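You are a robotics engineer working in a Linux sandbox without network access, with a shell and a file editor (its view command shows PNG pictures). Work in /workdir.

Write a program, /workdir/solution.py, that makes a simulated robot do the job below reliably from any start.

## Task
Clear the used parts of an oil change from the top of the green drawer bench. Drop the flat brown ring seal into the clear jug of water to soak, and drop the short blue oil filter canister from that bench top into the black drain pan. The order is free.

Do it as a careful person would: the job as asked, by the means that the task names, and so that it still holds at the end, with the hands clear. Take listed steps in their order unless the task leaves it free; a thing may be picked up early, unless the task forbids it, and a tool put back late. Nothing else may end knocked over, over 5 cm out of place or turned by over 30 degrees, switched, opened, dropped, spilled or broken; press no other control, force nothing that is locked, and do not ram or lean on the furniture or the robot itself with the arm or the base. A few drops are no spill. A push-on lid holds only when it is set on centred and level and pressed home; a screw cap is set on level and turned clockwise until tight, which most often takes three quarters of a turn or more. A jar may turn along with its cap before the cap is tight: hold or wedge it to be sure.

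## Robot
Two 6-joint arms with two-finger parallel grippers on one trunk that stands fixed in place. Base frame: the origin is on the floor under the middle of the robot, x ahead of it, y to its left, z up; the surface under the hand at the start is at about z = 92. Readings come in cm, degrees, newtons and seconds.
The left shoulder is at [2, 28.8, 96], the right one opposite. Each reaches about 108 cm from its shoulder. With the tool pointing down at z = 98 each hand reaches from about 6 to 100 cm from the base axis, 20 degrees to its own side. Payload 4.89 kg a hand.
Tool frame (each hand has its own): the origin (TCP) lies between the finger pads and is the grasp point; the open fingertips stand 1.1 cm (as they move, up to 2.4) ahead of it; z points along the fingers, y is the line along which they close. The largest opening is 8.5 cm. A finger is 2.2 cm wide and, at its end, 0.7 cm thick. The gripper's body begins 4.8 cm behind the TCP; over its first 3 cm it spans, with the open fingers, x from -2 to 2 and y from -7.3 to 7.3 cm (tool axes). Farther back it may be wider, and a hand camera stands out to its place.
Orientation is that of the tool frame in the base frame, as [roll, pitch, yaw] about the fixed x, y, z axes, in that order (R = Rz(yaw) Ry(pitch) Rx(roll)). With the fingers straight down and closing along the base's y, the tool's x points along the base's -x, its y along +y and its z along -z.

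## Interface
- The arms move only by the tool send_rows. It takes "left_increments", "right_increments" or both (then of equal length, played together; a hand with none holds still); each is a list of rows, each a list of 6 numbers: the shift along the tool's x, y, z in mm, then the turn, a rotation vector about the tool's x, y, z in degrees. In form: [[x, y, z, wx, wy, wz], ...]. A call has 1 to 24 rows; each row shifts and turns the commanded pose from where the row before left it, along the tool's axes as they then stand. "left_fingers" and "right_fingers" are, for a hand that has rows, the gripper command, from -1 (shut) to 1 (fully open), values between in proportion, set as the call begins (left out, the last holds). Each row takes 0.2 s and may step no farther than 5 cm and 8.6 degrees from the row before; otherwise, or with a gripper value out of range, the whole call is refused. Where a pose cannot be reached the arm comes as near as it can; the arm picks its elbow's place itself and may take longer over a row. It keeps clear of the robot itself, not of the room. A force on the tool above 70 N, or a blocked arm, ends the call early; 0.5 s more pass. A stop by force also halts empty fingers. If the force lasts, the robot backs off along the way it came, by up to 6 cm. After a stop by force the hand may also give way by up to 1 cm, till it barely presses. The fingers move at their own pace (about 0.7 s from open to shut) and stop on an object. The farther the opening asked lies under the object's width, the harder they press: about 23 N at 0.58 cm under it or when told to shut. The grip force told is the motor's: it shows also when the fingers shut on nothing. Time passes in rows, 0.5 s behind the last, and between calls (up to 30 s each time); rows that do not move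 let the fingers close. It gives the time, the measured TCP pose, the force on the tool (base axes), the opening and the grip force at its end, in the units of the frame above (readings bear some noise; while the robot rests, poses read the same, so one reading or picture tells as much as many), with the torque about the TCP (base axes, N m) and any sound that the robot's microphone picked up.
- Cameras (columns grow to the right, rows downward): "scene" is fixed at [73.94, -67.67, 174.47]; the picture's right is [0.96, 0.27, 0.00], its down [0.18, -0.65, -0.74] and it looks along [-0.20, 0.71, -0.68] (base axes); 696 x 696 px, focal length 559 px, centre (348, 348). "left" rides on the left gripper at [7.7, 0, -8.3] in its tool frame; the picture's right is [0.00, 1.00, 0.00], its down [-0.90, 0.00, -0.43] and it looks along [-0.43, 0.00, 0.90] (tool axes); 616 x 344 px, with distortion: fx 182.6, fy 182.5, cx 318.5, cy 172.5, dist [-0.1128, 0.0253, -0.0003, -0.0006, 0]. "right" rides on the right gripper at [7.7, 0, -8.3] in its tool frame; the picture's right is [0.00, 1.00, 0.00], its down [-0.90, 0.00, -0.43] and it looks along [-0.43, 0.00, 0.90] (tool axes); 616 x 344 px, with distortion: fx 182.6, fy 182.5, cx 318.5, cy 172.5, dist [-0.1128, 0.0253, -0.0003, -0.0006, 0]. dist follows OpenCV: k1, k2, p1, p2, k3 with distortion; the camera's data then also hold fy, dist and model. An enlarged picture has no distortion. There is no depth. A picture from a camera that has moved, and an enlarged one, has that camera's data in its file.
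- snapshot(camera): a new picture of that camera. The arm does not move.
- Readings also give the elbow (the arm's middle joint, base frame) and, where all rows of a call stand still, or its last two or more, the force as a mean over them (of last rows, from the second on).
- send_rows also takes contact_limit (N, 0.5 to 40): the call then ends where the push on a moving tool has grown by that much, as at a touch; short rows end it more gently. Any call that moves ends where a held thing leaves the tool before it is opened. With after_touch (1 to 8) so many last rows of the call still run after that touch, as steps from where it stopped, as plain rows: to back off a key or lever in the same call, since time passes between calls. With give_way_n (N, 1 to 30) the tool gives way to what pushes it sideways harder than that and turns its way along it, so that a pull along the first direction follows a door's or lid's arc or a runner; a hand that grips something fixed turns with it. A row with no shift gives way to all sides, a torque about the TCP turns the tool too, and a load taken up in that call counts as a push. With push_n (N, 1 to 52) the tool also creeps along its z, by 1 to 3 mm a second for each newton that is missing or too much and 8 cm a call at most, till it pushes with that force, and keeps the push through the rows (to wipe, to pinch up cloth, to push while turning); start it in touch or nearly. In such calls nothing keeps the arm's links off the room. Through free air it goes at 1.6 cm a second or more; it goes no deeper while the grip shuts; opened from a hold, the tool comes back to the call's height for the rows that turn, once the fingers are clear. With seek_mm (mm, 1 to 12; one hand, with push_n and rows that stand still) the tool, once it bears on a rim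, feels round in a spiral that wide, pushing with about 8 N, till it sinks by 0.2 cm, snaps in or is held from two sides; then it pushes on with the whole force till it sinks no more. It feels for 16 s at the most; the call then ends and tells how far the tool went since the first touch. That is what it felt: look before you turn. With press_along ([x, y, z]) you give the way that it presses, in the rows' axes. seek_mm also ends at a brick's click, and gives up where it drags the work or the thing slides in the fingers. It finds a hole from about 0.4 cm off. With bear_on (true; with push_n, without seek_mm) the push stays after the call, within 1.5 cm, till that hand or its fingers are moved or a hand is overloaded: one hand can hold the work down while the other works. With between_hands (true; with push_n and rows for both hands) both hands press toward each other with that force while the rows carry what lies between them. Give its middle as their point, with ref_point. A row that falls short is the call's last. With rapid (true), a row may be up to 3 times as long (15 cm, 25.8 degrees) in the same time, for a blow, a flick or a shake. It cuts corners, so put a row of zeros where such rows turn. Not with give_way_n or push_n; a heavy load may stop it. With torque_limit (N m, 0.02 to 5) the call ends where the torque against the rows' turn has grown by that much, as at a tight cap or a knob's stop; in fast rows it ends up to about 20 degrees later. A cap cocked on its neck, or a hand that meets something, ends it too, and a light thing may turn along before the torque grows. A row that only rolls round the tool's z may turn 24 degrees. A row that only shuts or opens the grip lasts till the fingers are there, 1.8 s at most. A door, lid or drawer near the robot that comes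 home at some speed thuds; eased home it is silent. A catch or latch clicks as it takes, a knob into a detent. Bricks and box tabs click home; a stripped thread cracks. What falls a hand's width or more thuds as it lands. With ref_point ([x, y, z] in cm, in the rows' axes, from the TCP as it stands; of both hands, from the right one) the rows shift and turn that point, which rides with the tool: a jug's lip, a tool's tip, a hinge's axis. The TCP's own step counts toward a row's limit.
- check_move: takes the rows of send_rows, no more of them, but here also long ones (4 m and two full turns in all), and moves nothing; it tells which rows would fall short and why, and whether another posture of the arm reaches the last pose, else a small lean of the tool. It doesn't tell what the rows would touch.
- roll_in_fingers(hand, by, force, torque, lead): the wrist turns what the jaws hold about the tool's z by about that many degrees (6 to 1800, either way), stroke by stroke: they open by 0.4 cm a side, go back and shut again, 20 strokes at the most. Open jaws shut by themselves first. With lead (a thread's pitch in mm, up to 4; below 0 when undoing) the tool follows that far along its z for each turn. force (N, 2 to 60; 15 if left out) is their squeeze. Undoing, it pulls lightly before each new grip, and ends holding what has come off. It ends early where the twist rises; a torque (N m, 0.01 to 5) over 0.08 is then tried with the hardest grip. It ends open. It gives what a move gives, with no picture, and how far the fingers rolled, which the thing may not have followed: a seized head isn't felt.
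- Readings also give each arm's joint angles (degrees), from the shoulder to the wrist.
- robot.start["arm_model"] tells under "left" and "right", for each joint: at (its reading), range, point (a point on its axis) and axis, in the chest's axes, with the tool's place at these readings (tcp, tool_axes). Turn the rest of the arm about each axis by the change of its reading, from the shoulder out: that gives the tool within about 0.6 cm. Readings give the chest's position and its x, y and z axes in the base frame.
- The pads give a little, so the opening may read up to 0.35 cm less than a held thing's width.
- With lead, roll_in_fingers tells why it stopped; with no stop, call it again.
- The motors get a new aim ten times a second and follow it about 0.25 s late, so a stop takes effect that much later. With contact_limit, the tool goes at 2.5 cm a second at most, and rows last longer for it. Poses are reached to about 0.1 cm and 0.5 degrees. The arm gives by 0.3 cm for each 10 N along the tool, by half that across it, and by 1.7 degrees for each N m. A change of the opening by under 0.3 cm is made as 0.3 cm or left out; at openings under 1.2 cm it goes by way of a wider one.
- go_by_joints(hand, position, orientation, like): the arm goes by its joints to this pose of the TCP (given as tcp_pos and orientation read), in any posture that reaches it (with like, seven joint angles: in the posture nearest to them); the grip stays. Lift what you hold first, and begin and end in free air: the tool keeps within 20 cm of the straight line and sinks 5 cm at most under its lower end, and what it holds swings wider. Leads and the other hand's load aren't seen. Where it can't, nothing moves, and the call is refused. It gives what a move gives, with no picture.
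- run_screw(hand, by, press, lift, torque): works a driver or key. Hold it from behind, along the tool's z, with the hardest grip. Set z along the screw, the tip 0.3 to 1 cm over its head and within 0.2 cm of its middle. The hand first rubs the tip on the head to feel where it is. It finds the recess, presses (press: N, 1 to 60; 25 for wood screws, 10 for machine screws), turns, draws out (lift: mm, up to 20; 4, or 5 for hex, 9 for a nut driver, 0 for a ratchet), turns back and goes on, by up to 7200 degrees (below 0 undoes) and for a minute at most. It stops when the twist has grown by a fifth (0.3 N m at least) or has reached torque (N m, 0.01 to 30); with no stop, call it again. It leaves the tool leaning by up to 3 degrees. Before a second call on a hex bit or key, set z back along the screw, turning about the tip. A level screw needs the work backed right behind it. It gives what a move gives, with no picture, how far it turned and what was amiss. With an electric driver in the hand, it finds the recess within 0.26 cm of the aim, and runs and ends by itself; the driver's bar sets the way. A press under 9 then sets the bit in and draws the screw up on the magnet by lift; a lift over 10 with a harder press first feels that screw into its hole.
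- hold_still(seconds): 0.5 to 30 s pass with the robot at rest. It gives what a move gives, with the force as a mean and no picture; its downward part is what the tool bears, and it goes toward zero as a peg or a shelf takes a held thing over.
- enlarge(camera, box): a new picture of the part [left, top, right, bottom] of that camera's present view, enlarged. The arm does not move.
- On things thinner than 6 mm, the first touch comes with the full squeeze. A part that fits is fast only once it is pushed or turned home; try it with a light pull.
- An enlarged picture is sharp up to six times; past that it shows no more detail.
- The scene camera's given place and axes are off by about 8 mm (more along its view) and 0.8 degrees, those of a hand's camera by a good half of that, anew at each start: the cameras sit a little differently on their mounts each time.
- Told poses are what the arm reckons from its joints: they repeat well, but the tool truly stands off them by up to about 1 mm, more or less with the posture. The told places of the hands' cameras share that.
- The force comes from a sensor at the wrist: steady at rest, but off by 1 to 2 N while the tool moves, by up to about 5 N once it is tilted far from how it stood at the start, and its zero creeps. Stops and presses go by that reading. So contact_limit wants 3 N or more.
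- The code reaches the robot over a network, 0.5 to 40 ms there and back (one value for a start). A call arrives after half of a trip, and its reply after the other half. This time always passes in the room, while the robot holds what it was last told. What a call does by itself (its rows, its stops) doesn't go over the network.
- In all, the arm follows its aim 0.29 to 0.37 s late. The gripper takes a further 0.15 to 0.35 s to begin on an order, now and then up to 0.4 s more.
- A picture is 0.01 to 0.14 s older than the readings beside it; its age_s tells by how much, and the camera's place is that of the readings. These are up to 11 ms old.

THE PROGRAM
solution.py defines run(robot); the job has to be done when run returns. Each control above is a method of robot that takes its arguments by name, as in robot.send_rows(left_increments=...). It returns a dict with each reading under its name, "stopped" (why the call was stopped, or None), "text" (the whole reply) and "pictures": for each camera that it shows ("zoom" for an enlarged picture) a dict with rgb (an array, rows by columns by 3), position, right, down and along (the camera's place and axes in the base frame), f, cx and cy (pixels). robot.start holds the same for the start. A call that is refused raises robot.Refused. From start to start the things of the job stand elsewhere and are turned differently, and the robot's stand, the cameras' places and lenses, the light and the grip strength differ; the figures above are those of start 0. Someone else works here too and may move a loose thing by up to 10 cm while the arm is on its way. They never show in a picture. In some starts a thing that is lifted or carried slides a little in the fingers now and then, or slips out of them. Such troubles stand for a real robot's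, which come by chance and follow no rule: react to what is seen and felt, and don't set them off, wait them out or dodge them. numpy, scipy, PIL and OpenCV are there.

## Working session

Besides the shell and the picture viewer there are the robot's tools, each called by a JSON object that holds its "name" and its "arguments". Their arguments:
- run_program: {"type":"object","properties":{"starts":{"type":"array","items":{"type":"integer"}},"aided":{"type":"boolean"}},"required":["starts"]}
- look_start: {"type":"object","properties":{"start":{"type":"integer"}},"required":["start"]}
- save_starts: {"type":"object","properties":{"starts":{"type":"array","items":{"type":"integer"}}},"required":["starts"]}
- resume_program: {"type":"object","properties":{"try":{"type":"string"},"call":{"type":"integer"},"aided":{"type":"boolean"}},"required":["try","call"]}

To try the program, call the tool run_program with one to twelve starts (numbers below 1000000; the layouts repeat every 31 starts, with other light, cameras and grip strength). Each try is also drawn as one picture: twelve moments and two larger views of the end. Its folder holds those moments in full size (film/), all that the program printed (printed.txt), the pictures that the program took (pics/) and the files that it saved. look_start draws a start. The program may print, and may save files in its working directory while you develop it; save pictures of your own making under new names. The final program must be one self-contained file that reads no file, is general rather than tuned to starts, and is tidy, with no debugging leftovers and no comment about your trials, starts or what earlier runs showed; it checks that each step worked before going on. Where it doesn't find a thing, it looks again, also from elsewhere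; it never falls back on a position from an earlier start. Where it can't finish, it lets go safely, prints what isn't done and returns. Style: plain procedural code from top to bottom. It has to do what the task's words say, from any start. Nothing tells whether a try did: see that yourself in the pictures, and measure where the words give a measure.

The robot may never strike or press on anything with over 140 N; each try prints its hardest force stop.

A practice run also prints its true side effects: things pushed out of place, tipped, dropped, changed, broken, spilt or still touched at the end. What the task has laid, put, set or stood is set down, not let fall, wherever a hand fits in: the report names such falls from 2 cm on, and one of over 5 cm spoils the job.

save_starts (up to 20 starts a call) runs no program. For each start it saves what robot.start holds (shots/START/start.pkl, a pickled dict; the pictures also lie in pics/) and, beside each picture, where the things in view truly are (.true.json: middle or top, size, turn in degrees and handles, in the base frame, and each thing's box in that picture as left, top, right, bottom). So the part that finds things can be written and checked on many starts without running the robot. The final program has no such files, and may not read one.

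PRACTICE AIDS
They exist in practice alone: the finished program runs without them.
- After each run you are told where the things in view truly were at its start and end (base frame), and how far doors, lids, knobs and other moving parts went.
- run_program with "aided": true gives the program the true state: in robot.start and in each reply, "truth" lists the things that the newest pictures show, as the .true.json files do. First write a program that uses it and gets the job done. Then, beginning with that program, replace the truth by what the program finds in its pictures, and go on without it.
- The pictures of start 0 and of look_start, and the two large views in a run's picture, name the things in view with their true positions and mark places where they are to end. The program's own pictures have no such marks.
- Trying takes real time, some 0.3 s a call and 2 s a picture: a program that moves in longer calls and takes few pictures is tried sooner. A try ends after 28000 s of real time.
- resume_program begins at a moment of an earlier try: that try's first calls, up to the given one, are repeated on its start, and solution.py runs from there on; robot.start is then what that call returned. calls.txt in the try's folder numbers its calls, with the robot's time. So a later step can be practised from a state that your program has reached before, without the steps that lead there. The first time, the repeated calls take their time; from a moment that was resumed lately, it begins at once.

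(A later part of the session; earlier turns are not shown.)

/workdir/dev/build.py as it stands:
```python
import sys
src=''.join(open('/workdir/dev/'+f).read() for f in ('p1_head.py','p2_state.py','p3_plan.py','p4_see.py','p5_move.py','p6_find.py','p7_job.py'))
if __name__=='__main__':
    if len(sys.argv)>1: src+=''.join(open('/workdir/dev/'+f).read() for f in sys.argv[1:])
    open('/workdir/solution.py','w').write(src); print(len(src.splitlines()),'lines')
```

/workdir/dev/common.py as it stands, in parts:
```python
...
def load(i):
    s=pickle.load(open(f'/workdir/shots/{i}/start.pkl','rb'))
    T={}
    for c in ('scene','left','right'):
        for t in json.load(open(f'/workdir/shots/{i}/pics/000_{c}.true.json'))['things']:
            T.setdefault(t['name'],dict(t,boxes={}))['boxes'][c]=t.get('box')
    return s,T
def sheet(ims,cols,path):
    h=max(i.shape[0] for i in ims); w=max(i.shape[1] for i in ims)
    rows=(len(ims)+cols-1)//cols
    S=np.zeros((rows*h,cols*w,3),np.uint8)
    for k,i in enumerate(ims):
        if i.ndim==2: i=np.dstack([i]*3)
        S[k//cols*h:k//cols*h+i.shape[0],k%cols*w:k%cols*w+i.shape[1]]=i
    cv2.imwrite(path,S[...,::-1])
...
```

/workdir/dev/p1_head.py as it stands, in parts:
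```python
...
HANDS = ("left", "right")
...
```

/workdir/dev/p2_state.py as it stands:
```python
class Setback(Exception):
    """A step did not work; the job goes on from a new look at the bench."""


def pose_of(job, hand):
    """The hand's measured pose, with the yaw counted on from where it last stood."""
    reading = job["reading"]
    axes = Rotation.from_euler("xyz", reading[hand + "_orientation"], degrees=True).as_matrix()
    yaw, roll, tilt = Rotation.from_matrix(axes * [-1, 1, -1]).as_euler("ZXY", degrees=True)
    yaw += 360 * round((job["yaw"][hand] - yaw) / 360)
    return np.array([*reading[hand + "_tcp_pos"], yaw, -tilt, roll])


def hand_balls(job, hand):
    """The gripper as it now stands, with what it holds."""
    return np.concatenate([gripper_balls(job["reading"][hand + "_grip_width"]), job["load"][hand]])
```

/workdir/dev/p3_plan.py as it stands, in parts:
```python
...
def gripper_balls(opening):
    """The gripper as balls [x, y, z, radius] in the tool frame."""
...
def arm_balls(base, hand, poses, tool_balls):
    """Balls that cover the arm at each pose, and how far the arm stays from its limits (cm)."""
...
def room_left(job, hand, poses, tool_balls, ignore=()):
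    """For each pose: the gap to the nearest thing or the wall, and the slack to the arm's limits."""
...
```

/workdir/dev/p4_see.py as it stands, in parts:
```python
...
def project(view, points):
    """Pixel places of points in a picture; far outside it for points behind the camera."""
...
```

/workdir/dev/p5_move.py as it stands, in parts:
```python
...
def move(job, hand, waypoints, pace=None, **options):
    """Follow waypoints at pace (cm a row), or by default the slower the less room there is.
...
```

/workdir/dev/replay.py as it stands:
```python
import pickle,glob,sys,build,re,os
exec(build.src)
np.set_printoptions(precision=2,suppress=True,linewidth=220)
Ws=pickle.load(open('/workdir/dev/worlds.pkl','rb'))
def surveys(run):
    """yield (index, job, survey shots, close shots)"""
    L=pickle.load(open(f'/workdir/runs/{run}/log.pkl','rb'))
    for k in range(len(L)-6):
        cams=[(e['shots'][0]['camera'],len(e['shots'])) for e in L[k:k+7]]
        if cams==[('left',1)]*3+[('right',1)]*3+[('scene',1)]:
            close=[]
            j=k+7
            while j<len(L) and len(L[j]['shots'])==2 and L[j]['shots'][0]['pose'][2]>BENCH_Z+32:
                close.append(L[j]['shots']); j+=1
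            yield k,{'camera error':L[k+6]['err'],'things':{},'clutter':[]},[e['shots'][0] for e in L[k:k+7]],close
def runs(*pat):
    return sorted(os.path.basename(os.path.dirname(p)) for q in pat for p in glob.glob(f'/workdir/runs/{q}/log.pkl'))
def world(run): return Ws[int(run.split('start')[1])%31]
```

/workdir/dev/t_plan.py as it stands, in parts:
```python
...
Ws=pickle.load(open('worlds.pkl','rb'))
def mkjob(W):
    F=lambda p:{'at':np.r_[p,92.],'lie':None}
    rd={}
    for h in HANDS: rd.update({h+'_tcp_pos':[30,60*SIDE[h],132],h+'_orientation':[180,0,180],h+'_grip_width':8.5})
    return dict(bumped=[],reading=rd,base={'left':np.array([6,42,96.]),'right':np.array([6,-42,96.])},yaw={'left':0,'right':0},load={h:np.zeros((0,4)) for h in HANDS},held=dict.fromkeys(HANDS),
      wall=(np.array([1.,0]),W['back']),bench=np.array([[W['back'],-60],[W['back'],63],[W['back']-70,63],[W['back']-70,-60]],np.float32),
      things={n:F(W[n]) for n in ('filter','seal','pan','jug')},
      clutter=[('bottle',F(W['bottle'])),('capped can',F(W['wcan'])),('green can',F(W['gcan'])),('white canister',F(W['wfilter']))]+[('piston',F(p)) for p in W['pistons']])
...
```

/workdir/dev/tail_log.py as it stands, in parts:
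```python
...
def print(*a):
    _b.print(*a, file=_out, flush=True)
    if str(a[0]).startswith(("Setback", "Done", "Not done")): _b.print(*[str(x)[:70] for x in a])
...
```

{"name": "run_program", "arguments": {"starts": [66,69,71,72,74,77,79,88,90,91,95,87]}}

```text
start 66: the program ran to its end; ended at 230 s after 110 calls; force stops 0; side effects: none; picture: runs/013_start66/film.png
truly, at the start (base frame, cm): shaft seal middle [53.3, -5.0, 92.3], turned 108.0 degrees; top-up jug middle [47.6, 11.1, 99.2], turned -45.0 degrees; spin-on oil filter middle [92.3, -13.1, 96.7], turned 80.0 degrees; drain pan middle [56.9, -23.6, 95.8], turned 2.0 degrees; sealed antifreeze bottle middle [75.2, -40.4, 103.0], turned -93.0 degrees; spin-on oil filter middle [76.3, -28.4, 96.7], turned -100.0 degrees; engine piston middle [76.7, -17.4, 95.2], turned -102.0 degrees
truly, at the end (base frame, cm): top-up jug middle [47.6, 11.1, 99.2], turned -45.0 degrees; spin-on oil filter middle [56.9, -24.2, 97.1], turned 87.0 degrees; drain pan middle [56.9, -23.6, 95.8], turned 3.0 degrees
truly, parts that move: green bench upper right drawer slides from 0 (shut) to 400 (open) mm: 0 at the start, 0 to 0 on the way, 0 at the end; green bench upper left drawer slides from 0 (shut) to 400 (open) mm: 0 at the start, 0 to 0 on the way, 0 at the end
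Done: the filter is in the pan.
Done: the seal is in the jug.

start 69: the program ran to its end; ended at 296 s after 141 calls; force stops 0; side effects: none; picture: runs/013_start69/film.png
truly, at the start (base frame, cm): shaft seal middle [41.8, 11.4, 92.3], turned 175.0 degrees; top-up jug middle [53.1, 53.0, 99.2], turned 160.0 degrees; spin-on oil filter middle [96.6, -3.4, 96.7], turned -77.0 degrees; drain pan middle [53.3, -11.8, 95.8], turned 127.0 degrees
truly, at the end (base frame, cm): top-up jug middle [53.1, 53.0, 99.2], turned 160.0 degrees; spin-on oil filter middle [53.4, -12.3, 97.1], turned -75.0 degrees; drain pan middle [53.3, -11.8, 95.8], turned 127.0 degrees
truly, parts that move: green bench upper left drawer slides from 0 (shut) to 400 (open) mm: 0 at the start, 0 to 0 on the way, 0 at the end; green bench lower left drawer slides from 0 (shut) to 400 (open) mm: 0 at the start, 0 to 0 on the way, 0 at the end; green bench upper right drawer slides from 0 (shut) to 400 (open) mm: 0 at the start, 0 to 0 on the way, 0 at the end
Setback: the seal is not between the fingers
Done: the filter is in the pan.
Done: the seal is in the jug.

start 71: the program ran to its end; ended at 230 s after 109 calls; force stops 0; side effects: none; picture: runs/013_start71/film.png
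truly, at the start (base frame, cm): shaft seal middle [38.1, 12.0, 92.3], turned -45.0 degrees; top-up jug middle [60.2, 57.2, 99.2], turned -50.0 degrees; spin-on oil filter middle [91.0, 8.0, 96.7], turned 161.0 degrees; drain pan middle [47.0, -14.8, 95.8], turned -49.0 degrees; contact spray can middle [79.2, 25.6, 104.7], turned -104.0 degrees; white grease can middle [78.9, 48.8, 103.7], turned -83.0 degrees
truly, at the end (base frame, cm): top-up jug middle [60.2, 57.2, 99.2], turned -50.0 degrees; spin-on oil filter middle [46.6, -15.5, 97.1], turned 155.0 degrees; drain pan middle [47.0, -14.8, 95.8], turned -49.0 degrees
truly, parts that move: green bench upper right drawer slides from 0 (shut) to 400 (open) mm: 0 at the start, 0 to 0 on the way, 0 at the end; green bench upper left drawer slides from 0 (shut) to 400 (open) mm: 0 at the start, 0 to 0 on the way, 0 at the end; green bench lower left drawer slides from 0 (shut) to 400 (open) mm: 0 at the start, 0 to 0 on the way, 0 at the end
Done: the filter is in the pan.
Done: the seal is in the jug.

start 72: the program ran to its end; ended at 235 s after 114 calls; force stops 0; side effects: none; picture: runs/013_start72/film.png
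truly, at the start (base frame, cm): shaft seal middle [65.5, 1.9, 92.3], turned -104.0 degrees; top-up jug middle [52.0, 32.1, 99.2], turned -90.0 degrees; spin-on oil filter middle [96.1, -12.4, 96.7], turned 29.0 degrees; drain pan middle [55.9, -42.1, 95.8], turned 144.0 degrees
truly, at the end (base frame, cm): top-up jug middle [52.0, 32.1, 99.2], turned -90.0 degrees; spin-on oil filter middle [56.1, -42.5, 97.1], turned 35.0 degrees; drain pan middle [55.9, -42.1, 95.8], turned 144.0 degrees
Done: the filter is in the pan.
Done: the seal is in the jug.

start 74: the program ran to its end; ended at 674 s after 299 calls; force stops 0; side effects: none; picture: runs/013_start74/film.png
truly, at the start (base frame, cm): shaft seal middle [55.8, 10.9, 92.3], turned -52.0 degrees; top-up jug middle [55.6, 29.6, 99.2], turned 73.0 degrees; spin-on oil filter middle [94.7, 5.2, 96.7], turned 131.0 degrees; drain pan middle [52.1, -17.0, 95.8], turned 141.0 degrees
truly, at the end (base frame, cm): top-up jug middle [55.6, 29.6, 99.2], turned 73.0 degrees; spin-on oil filter middle [57.3, -13.5, 97.1], turned 135.0 degrees; drain pan middle [54.3, -16.3, 95.8], turned 142.0 degrees
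Setback: the hand met something on its way onto the filter
Setback: the hand met something on its way onto the filter
Setback: the hand met something on its way onto the filter
Setback: the hand met something on its way onto the filter
Setback: the hand met something on its way onto the filter
Setback: the hand met something on its way onto the filter
Done: the filter is in the pan.
Done: the seal is in the jug.

start 77: the program ran to its end; ended at 299 s after 145 calls; force stops 0; side effects: none; picture: runs/013_start77/film.png
truly, at the start (base frame, cm): shaft seal middle [60.8, 4.0, 92.3], turned -176.0 degrees; top-up jug middle [43.2, 35.4, 99.2], turned 15.0 degrees; spin-on oil filter middle [76.9, -5.6, 96.7], turned -103.0 degrees; drain pan middle [56.6, -34.9, 95.8], turned -116.0 degrees; engine piston middle [80.3, -29.8, 95.2], turned -102.0 degrees; spin-on oil filter middle [79.9, -40.8, 96.7], turned -100.0 degrees; engine piston middle [80.2, -17.4, 95.2], turned -79.0 degrees; sealed antifreeze bottle middle [78.7, -52.8, 103.0], turned -93.0 degrees
truly, at the end (base frame, cm): top-up jug middle [43.2, 35.4, 99.2], turned 15.0 degrees; spin-on oil filter middle [56.9, -34.9, 97.1], turned -98.0 degrees; drain pan middle [56.6, -34.9, 95.8], turned -116.0 degrees
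truly, parts that move: green bench upper right drawer slides from 0 (shut) to 400 (open) mm: 0 at the start, 0 to 0 on the way, 0 at the end; green bench upper left drawer slides from 0 (shut) to 400 (open) mm: 0 at the start, 0 to 0 on the way, 0 at the end; green bench lower right drawer slides from 0 (shut) to 400 (open) mm: 0 at the start, 0 to 0 on the way, 0 at the end
Setback: the filter slipped out of the fingers
Done: the filter is in the pan.
Done: the seal is in the jug.

start 79: the program ran to its end; ended at 224 s after 108 calls; force stops 0; side effects: none; picture: runs/013_start79/film.png
truly, at the start (base frame, cm): shaft seal middle [38.9, 21.5, 92.3], turned 128.0 degrees; top-up jug middle [53.0, 30.9, 99.2], turned -105.0 degrees; spin-on oil filter middle [71.4, -3.0, 96.7], turned 96.0 degrees; drain pan middle [54.2, -46.9, 95.8], turned 11.0 degrees; engine piston middle [76.9, -15.1, 95.2], turned -79.0 degrees; contact spray can middle [76.0, 7.0, 104.7], turned -104.0 degrees
truly, at the end (base frame, cm): top-up jug middle [53.0, 30.9, 99.2], turned -105.0 degrees; spin-on oil filter middle [54.3, -47.0, 97.1], turned 97.0 degrees; drain pan middle [54.2, -46.9, 95.8], turned 11.0 degrees
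truly, parts that move: green bench upper left drawer slides from 0 (shut) to 400 (open) mm: 0 at the start, 0 to 0 on the way, 0 at the end
Done: the filter is in the pan.
Done: the seal is in the jug.

start 88: the program ran to its end; ended at 235 s after 109 calls; force stops 0; side effects: none; picture: runs/013_start88/film.png
truly, at the start (base frame, cm): shaft seal middle [49.5, -8.2, 92.3], turned 159.0 degrees; top-up jug middle [56.9, 7.6, 99.2], turned -73.0 degrees; spin-on oil filter middle [94.4, -15.1, 96.7], turned 145.0 degrees; drain pan middle [52.5, -34.5, 95.8], turned 155.0 degrees
truly, at the end (base frame, cm): top-up jug middle [56.9, 7.6, 99.2], turned -73.0 degrees; spin-on oil filter middle [52.8, -34.5, 97.1], turned 149.0 degrees; drain pan middle [52.5, -34.5, 95.8], turned 155.0 degrees
Done: the filter is in the pan.
Done: the seal is in the jug.

start 90: the program ran to its end; ended at 224 s after 108 calls; force stops 0; side effects: none; picture: runs/013_start90/film.png
truly, at the start (base frame, cm): shaft seal middle [45.9, 15.8, 92.3], turned 110.0 degrees; top-up jug middle [54.3, 33.3, 99.2], turned -26.0 degrees; spin-on oil filter middle [71.8, 23.9, 96.7], turned -177.0 degrees; drain pan middle [52.8, -36.2, 95.8], turned -24.0 degrees
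truly, at the end (base frame, cm): top-up jug middle [54.3, 33.3, 99.2], turned -26.0 degrees; spin-on oil filter middle [53.0, -36.5, 97.1], turned -176.0 degrees; drain pan middle [52.8, -36.2, 95.8], turned -24.0 degrees
truly, parts that move: green bench upper left drawer slides from 0 (shut) to 400 (open) mm: 0 at the start, 0 to 0 on the way, 0 at the end; green bench lower left drawer slides from 0 (shut) to 400 (open) mm: 0 at the start, 0 to 0 on the way, 0 at the end
Done: the filter is in the pan.
Done: the seal is in the jug.

start 91: the program ran to its end; ended at 224 s after 109 calls; force stops 0; side effects: none; picture: runs/013_start91/film.png
truly, at the start (base frame, cm): shaft seal middle [49.2, 23.5, 92.3], turned -164.0 degrees; top-up jug middle [45.9, 38.9, 99.2], turned -59.0 degrees; spin-on oil filter middle [74.3, 17.6, 96.7], turned 3.0 degrees; drain pan middle [54.6, -12.0, 95.8], turned 169.0 degrees
truly, at the end (base frame, cm): top-up jug middle [45.9, 38.9, 99.2], turned -59.0 degrees; spin-on oil filter middle [54.8, -12.5, 97.1], turned 2.0 degrees; drain pan middle [54.6, -12.0, 95.8], turned 169.0 degrees
Done: the filter is in the pan.
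Done: the seal is in the jug.

start 95: the program ran to its end; ended at 311 s after 143 calls; force stops 0; side effects: none; picture: runs/013_start95/film.png
truly, at the start (base frame, cm): shaft seal middle [47.9, 12.7, 92.3], turned 113.0 degrees; top-up jug middle [63.4, 16.8, 99.2], turned 31.0 degrees; spin-on oil filter middle [92.8, -3.7, 96.7], turned 15.0 degrees; drain pan middle [58.0, -11.6, 95.8], turned 66.0 degrees
truly, at the end (base frame, cm): top-up jug middle [63.3, 16.8, 99.2], turned 31.0 degrees; spin-on oil filter middle [58.3, -11.5, 97.1], turned 15.0 degrees; drain pan middle [58.0, -11.6, 95.8], turned 66.0 degrees
truly, parts that move: green bench upper left drawer slides from 0 (shut) to 400 (open) mm: 0 at the start, 0 to 0 on the way, 0 at the end
Setback: the seal is not between the fingers
Done: the filter is in the pan.
Done: the seal is in the jug.

start 87: the program ran to its end; ended at 227 s after 110 calls; force stops 0; side effects: none; picture: runs/013_start87/film.png
truly, at the start (base frame, cm): shaft seal middle [57.5, -0.9, 92.3], turned -178.0 degrees; top-up jug middle [48.3, 23.0, 99.2], turned -20.0 degrees; spin-on oil filter middle [72.8, 0.6, 96.7], turned -163.0 degrees; drain pan middle [64.6, -38.2, 95.8], turned 32.0 degrees
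truly, at the end (base frame, cm): top-up jug middle [48.3, 23.0, 99.2], turned -20.0 degrees; spin-on oil filter middle [64.7, -38.3, 97.1], turned -165.0 degrees; drain pan middle [64.6, -38.2, 95.8], turned 32.0 degrees
Done: the filter is in the pan.
Done: the seal is in the jug.
```

```bash
cd /workdir/runs; grep -vE "seal \[|jug \[" 013_start74/dev.txt | cut -c1-235
```

```text
SURVEY 8 t=44 wall 102.8 {'left': [0.34, 0.42, 0.31], 'right': [0.62, -0.22, -0.53]}
    filter [94.33  5.36] lie None s3.00 q1.00
    pan [ 52.17 -16.99] lie None s1.35 q0.86
    clutter [('bot', 79.0, -35.4, 2.89), ('cap', 78.7, 43.2, 2.2), ('whi', 79.5, -24.9, 2.06), ('pis', 80.2, -14.0, 3.06), ('pis', 80.0, -1.7, 2.21), ('pis', 79.8, 31.3, 2.07), ('pis', 79.0, 52.3, 1.41), ('gre', 78.9, 20.5, 1.33)]
GRASP filter right [  94.33    5.36   98.2  -143.92  -33.64    0.  ] standoff [ 91.31   3.16 105.83] gap 3.7
  fingers right 8.5 -> 8.51 force 0.0 [0.5, 0.6, 0.0]
LOOK 10 right filter moved 8.16 [97.61 12.83] lie None s1.60 q1.00
GRASP filter right [97.61 12.83 99.24 23.64 57.06  0.  ] standoff [ 92.74  10.69 105.87] gap 1.0
  fingers right 8.5 -> 8.51 force 0.0 [0.0, 0.0, -0.1]
LOOK 12 right filter moved 0.65 [98.23 13.04] lie None s2.00 q1.00
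  move t=83.8 right [ 97.32  13.11 102.13  24.04  57.3    0.22] off [-0.91  0.07  2.89] w 8.51 F [0.7, 0.3, -1.0] stopped in row 21 (right hand): the arm was blocked (upper arm on something outside); the commanded pose is now the measu
  fingers right 8.5 -> 8.51 force 0.0 [0.7, 0.2, -0.8]
Setback: the hand met something on its way onto the filter
SURVEY 20 t=131 wall 102.8 {'left': [0.34, 0.42, 0.31], 'right': [0.62, -0.22, -0.53]}
    filter [97.75 13.12] lie None s3.06 q0.99
    pan [ 52.76 -16.89] lie None s1.11 q0.80
    clutter [('bot', 79.6, -35.2, 2.27), ('cap', 78.7, 43.3, 2.08), ('whi', 79.6, -25.0, 1.3), ('pis', 80.3, -14.0, 2.69), ('pis', 79.8, 31.3, 2.05), ('pis', 80.1, -1.6, 1.93), ('pis', 79.0, 52.4, 1.85), ('gre', 78.9, 20.6, 1.15)]
GRASP seal left [55.79 11.02 94.42 50.18 10.    0.  ] standoff [ 54.85   9.89 102.79] gap 2.8
  fingers left 6.6 -> 6.65 force 0.0 [0.3, -0.7, 0.7]
LOOK 22 left seal moved 0.07 [55.74 10.87] lie None s2.01 q1.00
  move t=152.2 left [55.74 11.01 95.03 50.18 10.   -0.1 ] off [-0.06  0.06  0.11] w 6.65 F [-0.3, -0.4, 1.0] 
LOOK 24 left seal moved 0.27 [55.91 11.08] lie None s1.17 q0.89
  move t=155.5 left [55.75 10.99 93.89 50.1   9.9   0.  ] off [-0.05  0.04  0.97] w 6.65 F [-0.4, -1.1, 1.7] stopped in row 13 (left hand): the force on the tool changed by as much as was asked; the commanded pose now lies on the row's
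  fingers left 0 -> 4.07 force 44.4 [-0.1, -0.7, 0.6]
  move t=162.6 left [55.73  9.84 96.47 50.38 10.   -0.1 ] off [ 0.    0.03 -0.08] w 4.07 F [0.5, -0.8, -0.1] 
  move t=169.6 left [ 55.    28.24 113.06  60.1    0.3    0.3 ] off [-0.02 -0.03  0.06] w 4.07 F [-0.2, -1.0, 0.5] 
LOOK 26 left jug moved 0.30 [55.01 27.97] lie None s1.21 q0.84
  move t=175.0 left [ 55.02  27.97 105.12  60.1   -0.    -0.1 ] off [ 0.01  0.   -0.08] w 4.07 F [-0.5, -0.7, 0.5] 
LOOK 28 left jug moved 0.61 [55.35 28.47] lie None s0.34 q0.57
  fingers left 5.5 -> 5.57 force 0.1 [-0.6, -0.8, 0.4]
  fingers left 8.5 -> 8.51 force 0.1 [0.0, -0.8, 0.8]
SURVEY 36 t=224 wall 102.8 {'left': [0.34, 0.42, 0.31], 'right': [0.59, -0.22, -0.53]}
    filter [97.54 12.93] lie None s3.16 q1.00
    pan [ 52.67 -16.91] lie None s1.47 q0.93
    clutter [('bot', 79.1, -35.6, 3.3), ('cap', 78.6, 43.2, 1.9), ('whi', 79.5, -25.0, 1.85), ('pis', 80.1, -14.0, 2.99), ('pis', 80.0, -1.7, 2.3), ('pis', 79.8, 31.2, 1.95), ('pis', 79.0, 52.4, 0.86), ('gre', 78.9, 20.5, 1.24)]
GRASP filter right [97.54 12.93 99.24 23.64 57.06  0.  ] standoff [ 92.66  10.8  105.87] gap 1.1
  fingers right 8.5 -> 8.51 force 0.0 [-0.2, 0.2, -0.3]
LOOK 38 right filter moved 0.72 [98.24 13.07] lie None s2.00 q1.00
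  move t=246.0 right [ 97.26  13.08 101.91  23.46  57.4   -0.22] off [-0.98  0.01  2.67] w 8.51 F [0.3, 1.2, -0.4] stopped in row 21 (right hand): the arm was blocked (upper arm on something outside); the commanded pose is now the meas
  fingers right 8.5 -> 8.51 force 0.1 [0.7, 0.8, -0.5]
Setback: the hand met something on its way onto the filter
SURVEY 46 t=294 wall 102.8 {'left': [0.34, 0.42, 0.31], 'right': [0.62, -0.22, -0.56]}
    filter [97.53 12.96] lie None s3.20 q1.00
    pan [ 53.26 -16.73] lie None s1.34 q0.80
    clutter [('bot', 79.4, -35.4, 3.02), ('cap', 78.6, 43.2, 2.09), ('whi', 79.6, -24.9, 1.83), ('pis', 80.2, -14.0, 2.56), ('pis', 79.9, 31.3, 2.19), ('pis', 80.0, -1.7, 2.14), ('pis', 78.9, 52.3, 1.43), ('gre', 78.9, 20.6, 1.02)]
GRASP filter right [97.53 12.96 99.42 24.78 57.89  0.  ] standoff [ 92.14  10.47 105.51] gap 1.0
  fingers right 8.5 -> 8.51 force 0.1 [0.3, 0.2, 0.1]
LOOK 48 right filter moved 0.79 [98.31 13.09] lie None s2.00 q1.00
  move t=316.0 right [ 97.38  13.18 102.12  24.79  58.8    0.05] off [-0.93  0.09  2.7 ] w 8.51 F [0.9, 1.8, -0.5] stopped in row 21 (right hand): the arm was blocked (upper arm on something outside); the commanded pose is now the meas
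  fingers right 8.5 -> 8.51 force 0.1 [0.8, 1.8, -0.4]
Setback: the hand met something on its way onto the filter
SURVEY 56 t=364 wall 102.8 {'left': [0.34, 0.42, 0.31], 'right': [0.62, -0.22, -0.56]}
    filter [97.67 13.16] lie None s3.07 q0.99
    pan [ 53.57 -16.47] lie None s1.29 q0.84
    clutter [('bot', 79.0, -35.4, 2.7), ('cap', 78.7, 43.3, 2.56), ('whi', 79.6, -25.0, 1.47), ('pis', 80.3, -13.9, 2.77), ('pis', 80.0, -1.6, 2.02), ('pis', 79.8, 31.3, 1.76), ('pis', 79.0, 52.4, 1.6), ('gre', 79.0, 20.5, 1.26)]
GRASP filter right [97.67 13.16 98.82 30.49 54.86  0.  ] standoff [ 93.02  10.42 105.38] gap 0.8
  fingers right 8.5 -> 8.51 force 0.0 [0.3, 0.6, 0.1]
LOOK 58 right filter moved 0.53 [98.2 13.1] lie None s2.01 q1.00
  move t=385.6 right [ 97.36  12.84 101.79  30.75  55.3   -0.17] off [-0.84 -0.26  2.97] w 8.51 F [0.5, 0.4, -0.6] stopped in row 20 (right hand): the arm was blocked (upper arm on something outside); the commanded pose is now the meas
  fingers right 8.5 -> 8.51 force 0.1 [0.3, 0.8, -0.2]
Setback: the hand met something on its way onto the filter
SURVEY 66 t=434 wall 102.8 {'left': [0.34, 0.42, 0.31], 'right': [0.59, -0.2, -0.56]}
    filter [97.62 13.02] lie None s3.08 q1.00
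    pan [ 53.67 -16.6 ] lie None s1.46 q0.81
    clutter [('bot', 79.3, -35.5, 2.96), ('cap', 78.6, 43.2, 2.05), ('whi', 79.6, -25.0, 1.76), ('pis', 80.2, -14.1, 2.64), ('pis', 79.9, -1.7, 2.42), ('pis', 79.8, 31.3, 2.23), ('pis', 78.9, 52.4, 0.98), ('gre', 78.9, 20.6, 1.01)]
GRASP filter right [97.62 13.02 99.35 24.11 57.34  0.  ] standoff [ 93.15  11.02 106.3 ] gap 1.0
  fingers right 8.5 -> 8.51 force 0.0 [0.0, 0.6, -0.4]
LOOK 68 right filter moved 0.57 [98.19 13.02] lie None s2.00 q1.00
  move t=456.5 right [ 97.32  13.1  102.21  24.22  57.8   -0.05] off [-0.87  0.08  2.86] w 8.51 F [1.1, 0.8, -0.9] stopped in row 21 (right hand): the arm was blocked (upper arm on something outside); the commanded pose is now the meas
  fingers right 8.5 -> 8.51 force 0.1 [1.1, 0.9, -0.6]
Setback: the hand met something on its way onto the filter
SURVEY 76 t=505 wall 102.8 {'left': [0.37, 0.42, 0.28], 'right': [0.59, -0.22, -0.53]}
    filter [97.61 12.98] lie None s3.88 q1.00
    pan [ 54.08 -16.41] lie None s1.15 q0.78
    clutter [('bot', 79.1, -35.5, 3.12), ('cap', 78.7, 43.2, 2.3), ('whi', 79.5, -24.9, 1.9), ('pis', 80.2, -14.0, 2.87), ('pis', 80.0, -1.7, 2.13), ('pis', 79.8, 31.3, 2.05), ('pis', 79.0, 52.3, 1.64), ('gre', 78.9, 20.6, 1.33)]
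GRASP filter right [97.61 12.98 99.38 23.41 57.45  0.  ] standoff [ 93.    10.99 106.23] gap 1.0
  fingers right 8.5 -> 8.51 force 0.1 [0.1, 0.0, 0.1]
LOOK 78 right filter moved 0.55 [98.16 13.01] lie None s2.00 q1.00
  move t=527.0 right [ 97.32  13.16 102.05  23.22  58.     0.26] off [-0.84  0.15  2.67] w 8.51 F [0.9, 0.9, -1.1] stopped in row 22 (right hand): the arm was blocked (upper arm on something outside); the commanded pose is now the meas
  fingers right 8.5 -> 8.51 force 0.1 [0.7, 0.8, -1.0]
Setback: the hand met something on its way onto the filter
SURVEY 86 t=574 wall 102.8 {'left': [0.37, 0.42, 0.31], 'right': [0.59, -0.22, -0.53]}
    filter [97.71 13.13] lie None s3.02 q0.99
    pan [ 54.54 -16.11] lie None s1.10 q0.78
    clutter [('bot', 79.4, -35.3, 2.56), ('cap', 78.7, 43.2, 2.0), ('whi', 79.7, -24.9, 1.5), ('pis', 80.2, -13.9, 2.59), ('pis', 79.9, 31.3, 1.96), ('pis', 80.0, -1.6, 1.82), ('pis', 79.0, 52.4, 1.67), ('gre', 78.9, 20.7, 1.23)]
GRASP filter right [  97.71   13.13   98.56 -143.62  -54.3     0.  ] standoff [ 93.37   9.93 105.13] gap 0.6
  fingers right 8.5 -> 8.51 force 0.0 [0.1, -0.3, 0.2]
LOOK 88 right filter moved 0.26 [97.8  12.88] lie None s2.00 q1.00
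  move t=597.8 right [  97.63   12.91   99.22 -143.4   -54.6     0.  ] off [-0.17  0.03  0.66] w 8.51 F [0.0, 0.2, -0.2] 
LOOK 90 right filter moved 0.32 [98.1  12.97] lie None s0.86 q0.76
  fingers right 0 -> 7.57 force 44.9 [-1.1, -0.6, 1.6]
  move t=603.3 right [  96.52   11.77  100.42 -143.5   -54.      0.  ] off [ 0.09  0.06 -0.8 ] w 7.57 F [0.9, 0.8, -3.3] 
  move t=614.8 right [  57.02  -13.55  110.84 -140.23  -54.4     0.23] off [0.   0.09 0.02] w 7.57 F [0.4, 0.4, -3.0] 
LOOK 92 right pan moved 1.17 [ 53.88 -17.07] lie None s0.05 q0.51
  move t=622.5 right [  57.02  -13.58   99.76 -140.22  -54.3     0.23] off [0.   0.06 0.64] w 7.57 F [-0.5, 1.0, -3.1] stopped in row 16 (right hand): the force on the tool changed by as much as was asked; the commanded pose now lies o
  fingers right 0 -> 7.57 force 44.2 [-0.2, 1.0, -3.0]
  fingers right 8.5 -> 8.51 force 0.0 [0.3, 1.1, -0.4]
SURVEY 100 t=674 wall 102.8 {'left': [0.37, 0.42, 0.31], 'right': [0.59, -0.2, -0.56]}
    filter [ 57.29 -13.78] lie None s1.67 q0.89
    pan [ 54.29 -16.17] lie None s0.84 q0.80
    clutter [('bot', 79.1, -35.6, 3.11), ('cap', 78.7, 43.2, 1.75), ('whi', 79.6, -24.9, 2.2), ('pis', 80.2, -14.1, 2.86), ('pis', 80.0, -1.7, 2.54), ('pis', 79.8, 31.2, 2.03), ('pis', 79.0, 52.4, 0.83), ('gre', 78.9, 20.4, 1.24)]
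Done: the filter is in the pan.
Done: the seal is in the jug.
```

View /workdir/runs/013_start74/film.png

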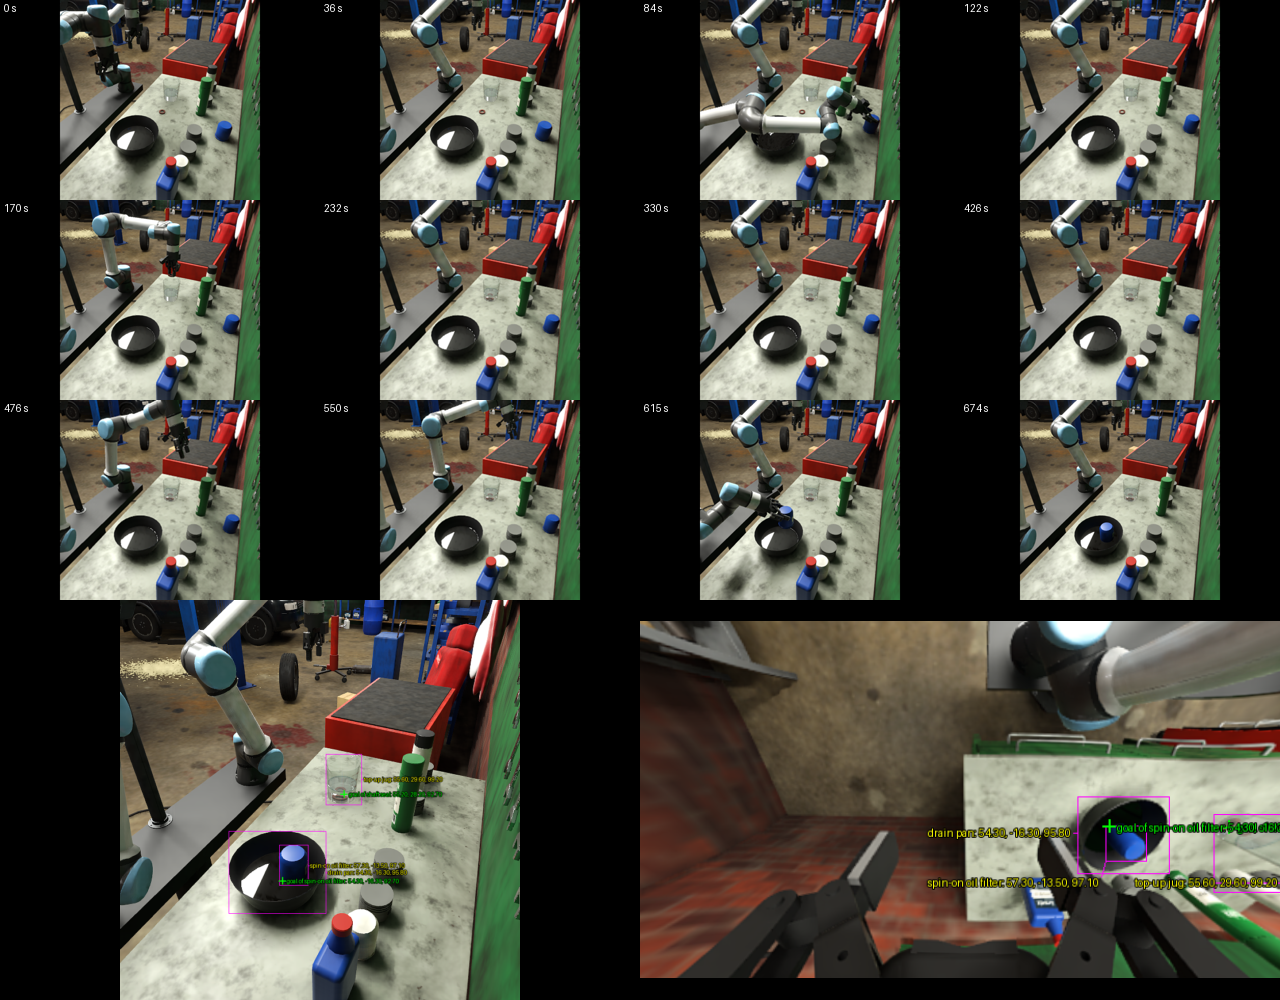

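```bash
cd /workdir/dev; cat > t_el.py <<'E'
from t_plan import *
np.set_printoptions(precision=2,suppress=True,linewidth=200)
import json
job=mkjob(Ws[12]); B=gripper_balls(8.5)
s=pickle.load(open('/workdir/shots/12/start.pkl','rb'))
print({h:np.add(s["chest position"], s["arm_model"][h]["point"][0]) for h in HANDS})
for nm,p in (('planned',[97.61,12.83,99.24,23.64,57.06,0]),('shifted',[98.23,13.04,99.24,23.64,57.06,0]),('stop',[97.32,13.11,102.13,24.04,57.3,0.22]),('stop2',[97.26,13.08,101.91,23.46,57.4,-.2]),('last',[97.63,12.91,99.22,-143.4,-54.6,0]),('lift',[96.52,11.77,100.42,-143.5,-54.,0])):
    p=np.array(p,float); c,r,sl=arm_balls(job['base']['right'],'right',p[None],B)
    print(nm,room_left(job,'right',p,B,['filter']),room_left(job,'right',p,B,['filter','pan'])[0],'elbow',c[0,len(B)+3],c[0,len(B)+5])
E
OMP_NUM_THREADS=1 python3 t_el.py; grep -n "" ../runs/013_start74/calls.txt | sed -n 36,48p | cut -c1-400; ls ../runs/013_start74
```

```text
{'left': array([ 6.  , 42.  , 96.02]), 'right': array([  6.  , -42.  ,  96.02])}
planned (array([1.21]), array([0.63])) [1.21] elbow [ 42.61 -23.2  106.89] [ 37.79 -12.21 106.89]
shifted (array([-1.01]), array([-0.02])) [0.74] elbow [ 43.12 -23.   104.59] [ 38.3  -12.01 104.59]
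stop (array([1.29]), array([0.44])) [1.29] elbow [ 42.35 -23.21 107.75] [ 37.51 -12.24 107.75]
stop2 (array([1.39]), array([0.51])) [1.39] elbow [ 42.27 -23.09 107.81] [ 37.39 -12.13 107.81]
last (array([0.55]), array([0.15])) [0.55] elbow [ 43.51 -25.07 106.91] [ 39.24 -13.85 106.91]
lift (array([1.31]), array([0.31])) [1.31] elbow [ 42.41 -25.78 110.96] [ 38.23 -14.54 110.96]
36:36 85.8 s send_rows
37:37 88.8 s send_rows
38:38 93.0 s send_rows
39:39 97.4 s send_rows
40:40 100.0 s send_rows
41:41 100.0 s snapshot
42:42 103.3 s send_rows
43:43 103.3 s snapshot
44:44 106.5 s send_rows
45:45 106.5 s snapshot
46:46 110.0 s send_rows
47:47 112.6 s send_rows
48:48 112.7 s snapshot
calls.txt
dev.txt
film
film.png
log.pkl
pics
printed.txt
solution.py
```

```bash
cd /workdir; sed -n 28,37p runs/013_start74/calls.txt; cat > solution.py <<'E'
def run(robot):
    s = robot.start
    print(s["text"][:1500])
E
```

```text
28 65.2 s send_rows
29 69.4 s send_rows
30 73.6 s send_rows
31 78.2 s send_rows
32 78.2 s snapshot
33 78.2 s enlarge
34 78.3 s snapshot
35 83.8 s send_rows
36 85.8 s send_rows
37 88.8 s send_rows
```

{"name": "resume_program", "arguments": {"try": "013_start74", "call": 35}}

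```text
start 74: the program ran to its end; ended at 84 s after 0 calls; force stops 0; side effects: none; picture: runs/014_start74/film.png
truly, at the start (base frame, cm): shaft seal middle [55.8, 10.9, 92.3], turned -52.0 degrees; top-up jug middle [55.6, 29.6, 99.2], turned 73.0 degrees; spin-on oil filter middle [94.7, 5.2, 96.7], turned 131.0 degrees; drain pan middle [52.1, -17.0, 95.8], turned 141.0 degrees
truly, at the end (base frame, cm): shaft seal middle [55.8, 10.9, 92.3], turned -52.0 degrees; top-up jug middle [55.6, 29.6, 99.2], turned 73.0 degrees; spin-on oil filter middle [98.0, 12.8, 96.7], turned 131.0 degrees; drain pan middle [52.6, -16.8, 95.8], turned 142.0 degrees; contact spray can middle [79.2, 20.1, 104.7], turned -104.0 degrees; engine piston middle [80.2, -1.9, 95.2], turned -79.0 degrees; engine piston middle [80.1, 31.1, 95.2], turned -99.0 degrees; engine piston middle [80.3, -14.2, 95.2], turned -102.0 degrees; white grease can middle [78.9, 43.3, 103.7], turned -83.0 degrees; spin-on oil filter middle [79.9, -25.2, 96.7], turned -100.0 degrees; twenty-four millimetre spanner middle [100.0, 1.0, 144.2], turned -90.0 degrees; engine piston middle [79.5, 52.4, 95.2], turned -90.0 degrees
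truly, parts that move: green bench upper right drawer slides from 0 (shut) to 400 (open) mm: 0 at the start, 0 to 0 on the way, 0 at the end
time: 83.8
left_tcp_pos: [30.0, 60.09, 131.77]
left_orientation: [-179.8, 0.0, -179.9]
left_contact_force: [-0.2, -0.3, 0.9]
left_ft_torque: [0.05, -0.03, -0.04]
left_grip_width: 8.51
left_grip_force: 0.0
left_joint angles: [-63.6, -22.6, 0.0, 80.6, 57.9, 89.9, -63.5]
left_elbow: [-0.6, 27.1, 135.22]
right_tcp_pos: [97.31, 13.13, 102.15]
right_orientation: [179.6, 57.3, -156.3]
right_contact_force: [0.7, 0.3, -1.0]
right_ft_torque: [0.01, -0.05, -0.04]
right_grip_width: 8.51
right_grip_force: 0.0
right_joint angles: [23.8, 73.9, 0.0, 17.6, 148.8, 89.7, 0.1]
right_elbow: [43.09, -24.89, 107.8]
right joints allow a turn about the tool's z of: [170.0, -170.0]
the right upper arm leant on something, up to 66 N
chest position: [0.01, -0.01, 96.0]
chest axes: [[1.0, 0.0, -0.0001], [0.0, 1.0, 0.0], [0.0001, 0.0, 1.0]]
hardest press of base, trunk or arm so far: 65 N
stops so far: 1
stopped in row 21 (right hand): the arm was blocked (upper arm on something outside); the commanded pose is now the measured one
```

```bash
cd /workdir/runs; ls 014_start74 014_start74/film 014_start74/pics | head -30; cat ../dev/geo.py | head -60
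```

```text
014_start74:
calls.txt
film
film.png
printed.txt
solution.py

014_start74/film:
00_0s.png
01_9s.png
02_15s.png
03_22s.png
04_29s.png
05_36s.png
06_54s.png
07_62s.png
08_69s.png
09_78s.png
10_84s.png
11_84s.png
from common import *
def project(pic,P):
    d=np.asarray(P,float)-pic['position'];z=d@pic['along'];z=np.where(z>1e-3,z,np.nan)
    x,y=d@pic['right']/z,d@pic['down']/z
    if 'dist' in pic:
        k1,k2,p1,p2,k3=pic['dist'];r2=x*x+y*y;k=1+r2*(k1+r2*(k2+r2*k3))
        x,y=x*k+2*p1*x*y+p2*(r2+2*x*x),y*k+p1*(r2+2*y*y)+2*p2*x*y
    return np.stack([pic['cx']+pic['f']*x,pic['cy']+pic.get('fy',pic['f'])*y],-1)
def warp(pic,P,im=None):
    uv=np.nan_to_num(project(pic,P)-0.5,nan=-99).astype(np.float32)
    return cv2.remap(pic['rgb'] if im is None else im,uv[...,0],uv[...,1],cv2.INTER_LINEAR)ls: cannot access '014_start74/pics': No such file or directory
```

View /workdir/runs/014_start74/film.png

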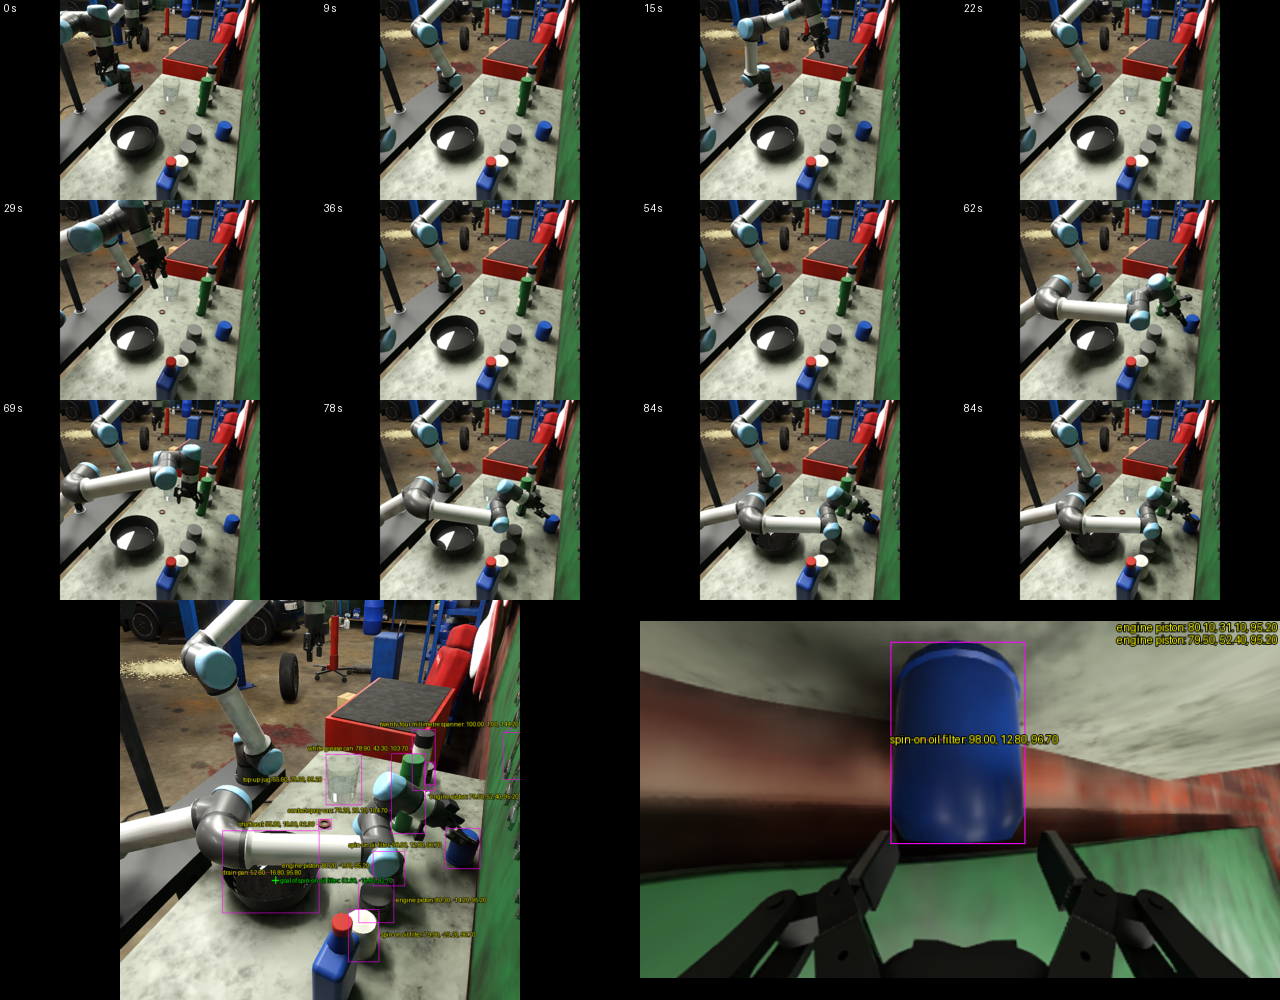

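```bash
cd /workdir/dev; cat > tail_probe.py <<'E'

def run(robot):
    np.set_printoptions(precision=2, suppress=True)
    job = {"robot": robot, "reading": robot.start, "yaw": {"left": 0, "right": 20}}
    a = pose_of(job, "right"); b = np.array([98.23, 13.04, 99.24, 23.64, 57.06, 0])
    for t in (0.3, 0.5, 0.6, 0.66, 0.72, 0.77, 0.82, 0.86, 0.9, 0.94, 0.97, 1.0):
        s = move(job, "right", [a + t * (b - a)], 0.4)
        robot.hold_still(seconds=0.5)
        R = job["reading"]
        print(t, pose_of(job, "right")[:3], pose_of(job, "right")[:3] - (a + t * (b - a))[:3], R["right_elbow"], [l for l in R["text"].splitlines() if "lean" in l or "press" in l], s)
        if s or "leant" in R["text"]: break
E
python3 build.py tail_probe.py
```

```text
914 lines
```

{"name": "resume_program", "arguments": {"try": "013_start74", "call": 31}}

```text
start 74: the program ran to its end; ended at 105 s after 18 calls; force stops 0; side effects: drain pan is still touched; picture: runs/015_start74/film.png
truly, at the start (base frame, cm): shaft seal middle [55.8, 10.9, 92.3], turned -52.0 degrees; top-up jug middle [55.6, 29.6, 99.2], turned 73.0 degrees; spin-on oil filter middle [94.7, 5.2, 96.7], turned 131.0 degrees; drain pan middle [52.1, -17.0, 95.8], turned 141.0 degrees
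truly, at the end (base frame, cm): shaft seal middle [55.8, 10.9, 92.3], turned -52.0 degrees; top-up jug middle [55.6, 29.6, 99.2], turned 73.0 degrees; spin-on oil filter middle [98.0, 12.7, 96.7], turned 131.0 degrees; drain pan middle [52.0, -17.0, 96.2], turned 141.0 degrees; contact spray can middle [79.2, 20.1, 104.7], turned -104.0 degrees; engine piston middle [80.2, -1.9, 95.2], turned -79.0 degrees; engine piston middle [80.1, 31.1, 95.2], turned -99.0 degrees; engine piston middle [80.3, -14.2, 95.2], turned -102.0 degrees; white grease can middle [78.9, 43.3, 103.7], turned -83.0 degrees; spin-on oil filter middle [79.9, -25.2, 96.7], turned -100.0 degrees; engine piston middle [79.5, 52.4, 95.2], turned -90.0 degrees; twenty-four millimetre spanner middle [100.0, 1.0, 144.2], turned -90.0 degrees
truly, parts that move: green bench upper right drawer slides from 0 (shut) to 400 (open) mm: 0 at the start, 0 to 0 on the way, 0 at the end
0.3 [ 94.39  11.38 103.85] [ 0.    0.01 -0.02] [40.51, -25.97, 115.0] [] None
0.5 [ 95.41  11.82 102.52] [-0.08 -0.02 -0.03] [41.4, -25.58, 112.91] [] None
0.6 [ 96.08  12.09 101.91] [0.05 0.01 0.02] [42.0, -25.49, 111.49] [] None
0.66 [ 96.33  12.24 101.44] [-0.03  0.01 -0.05] [42.2, -25.3, 110.78] [] None
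0.72 [ 96.72  12.31 101.15] [ 0.03 -0.06  0.06] [42.49, -25.19, 109.92] [] None
0.77 [ 96.98  12.5  100.76] [ 0.01  0.01 -0.  ] [42.8, -25.19, 109.21] [] None
0.82 [ 97.25  12.64 100.42] [ 0.01  0.03 -0.01] [43.0, -24.88, 108.2] [] None
0.86 [ 97.43  12.72 100.23] [-0.03  0.01  0.06] [43.1, -24.98, 107.81] [] None
0.9 [ 97.56  12.79 100.55] [-0.12 -0.01  0.65] [43.29, -24.8, 107.09] ['the right upper arm leant on something, up to 44 N', 'hardest press of base, trunk or arm so far: 44 N'] None
```

```bash
cd /workdir/dev; cat > t_ov.py <<'E'
from replay import *
from common import sheet
ims=[]
for a in sys.argv[1:]:
    run,k,hand=a.split(':'); L=pickle.load(open(f'/workdir/runs/{run}/log.pkl','rb')); s=L[int(k)]['shots'][0]
    c,r,_=s['arms'][hand]; c=c[0]; p=project(s,c); d=(c-s['position'])@s['along']
    im=cv2.resize(s['rgb'],None,fx=2,fy=2,interpolation=cv2.INTER_CUBIC)
    for q,rr,dd in zip(p,r,d):
        if rr>3: cv2.circle(im,(int(2*q[0]),int(2*q[1])),int(2*s['f']*rr/dd),(255,0,255),1)
    y=int(np.clip(2*p[:,1].mean()-350,0,700)); ims.append(im[y:y+690])
sheet(ims,1,'a.png')
E
OMP_NUM_THREADS=1 python3 t_ov.py 013_start74:11:right 013_start74:89:right
```

```text
(no output)
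```

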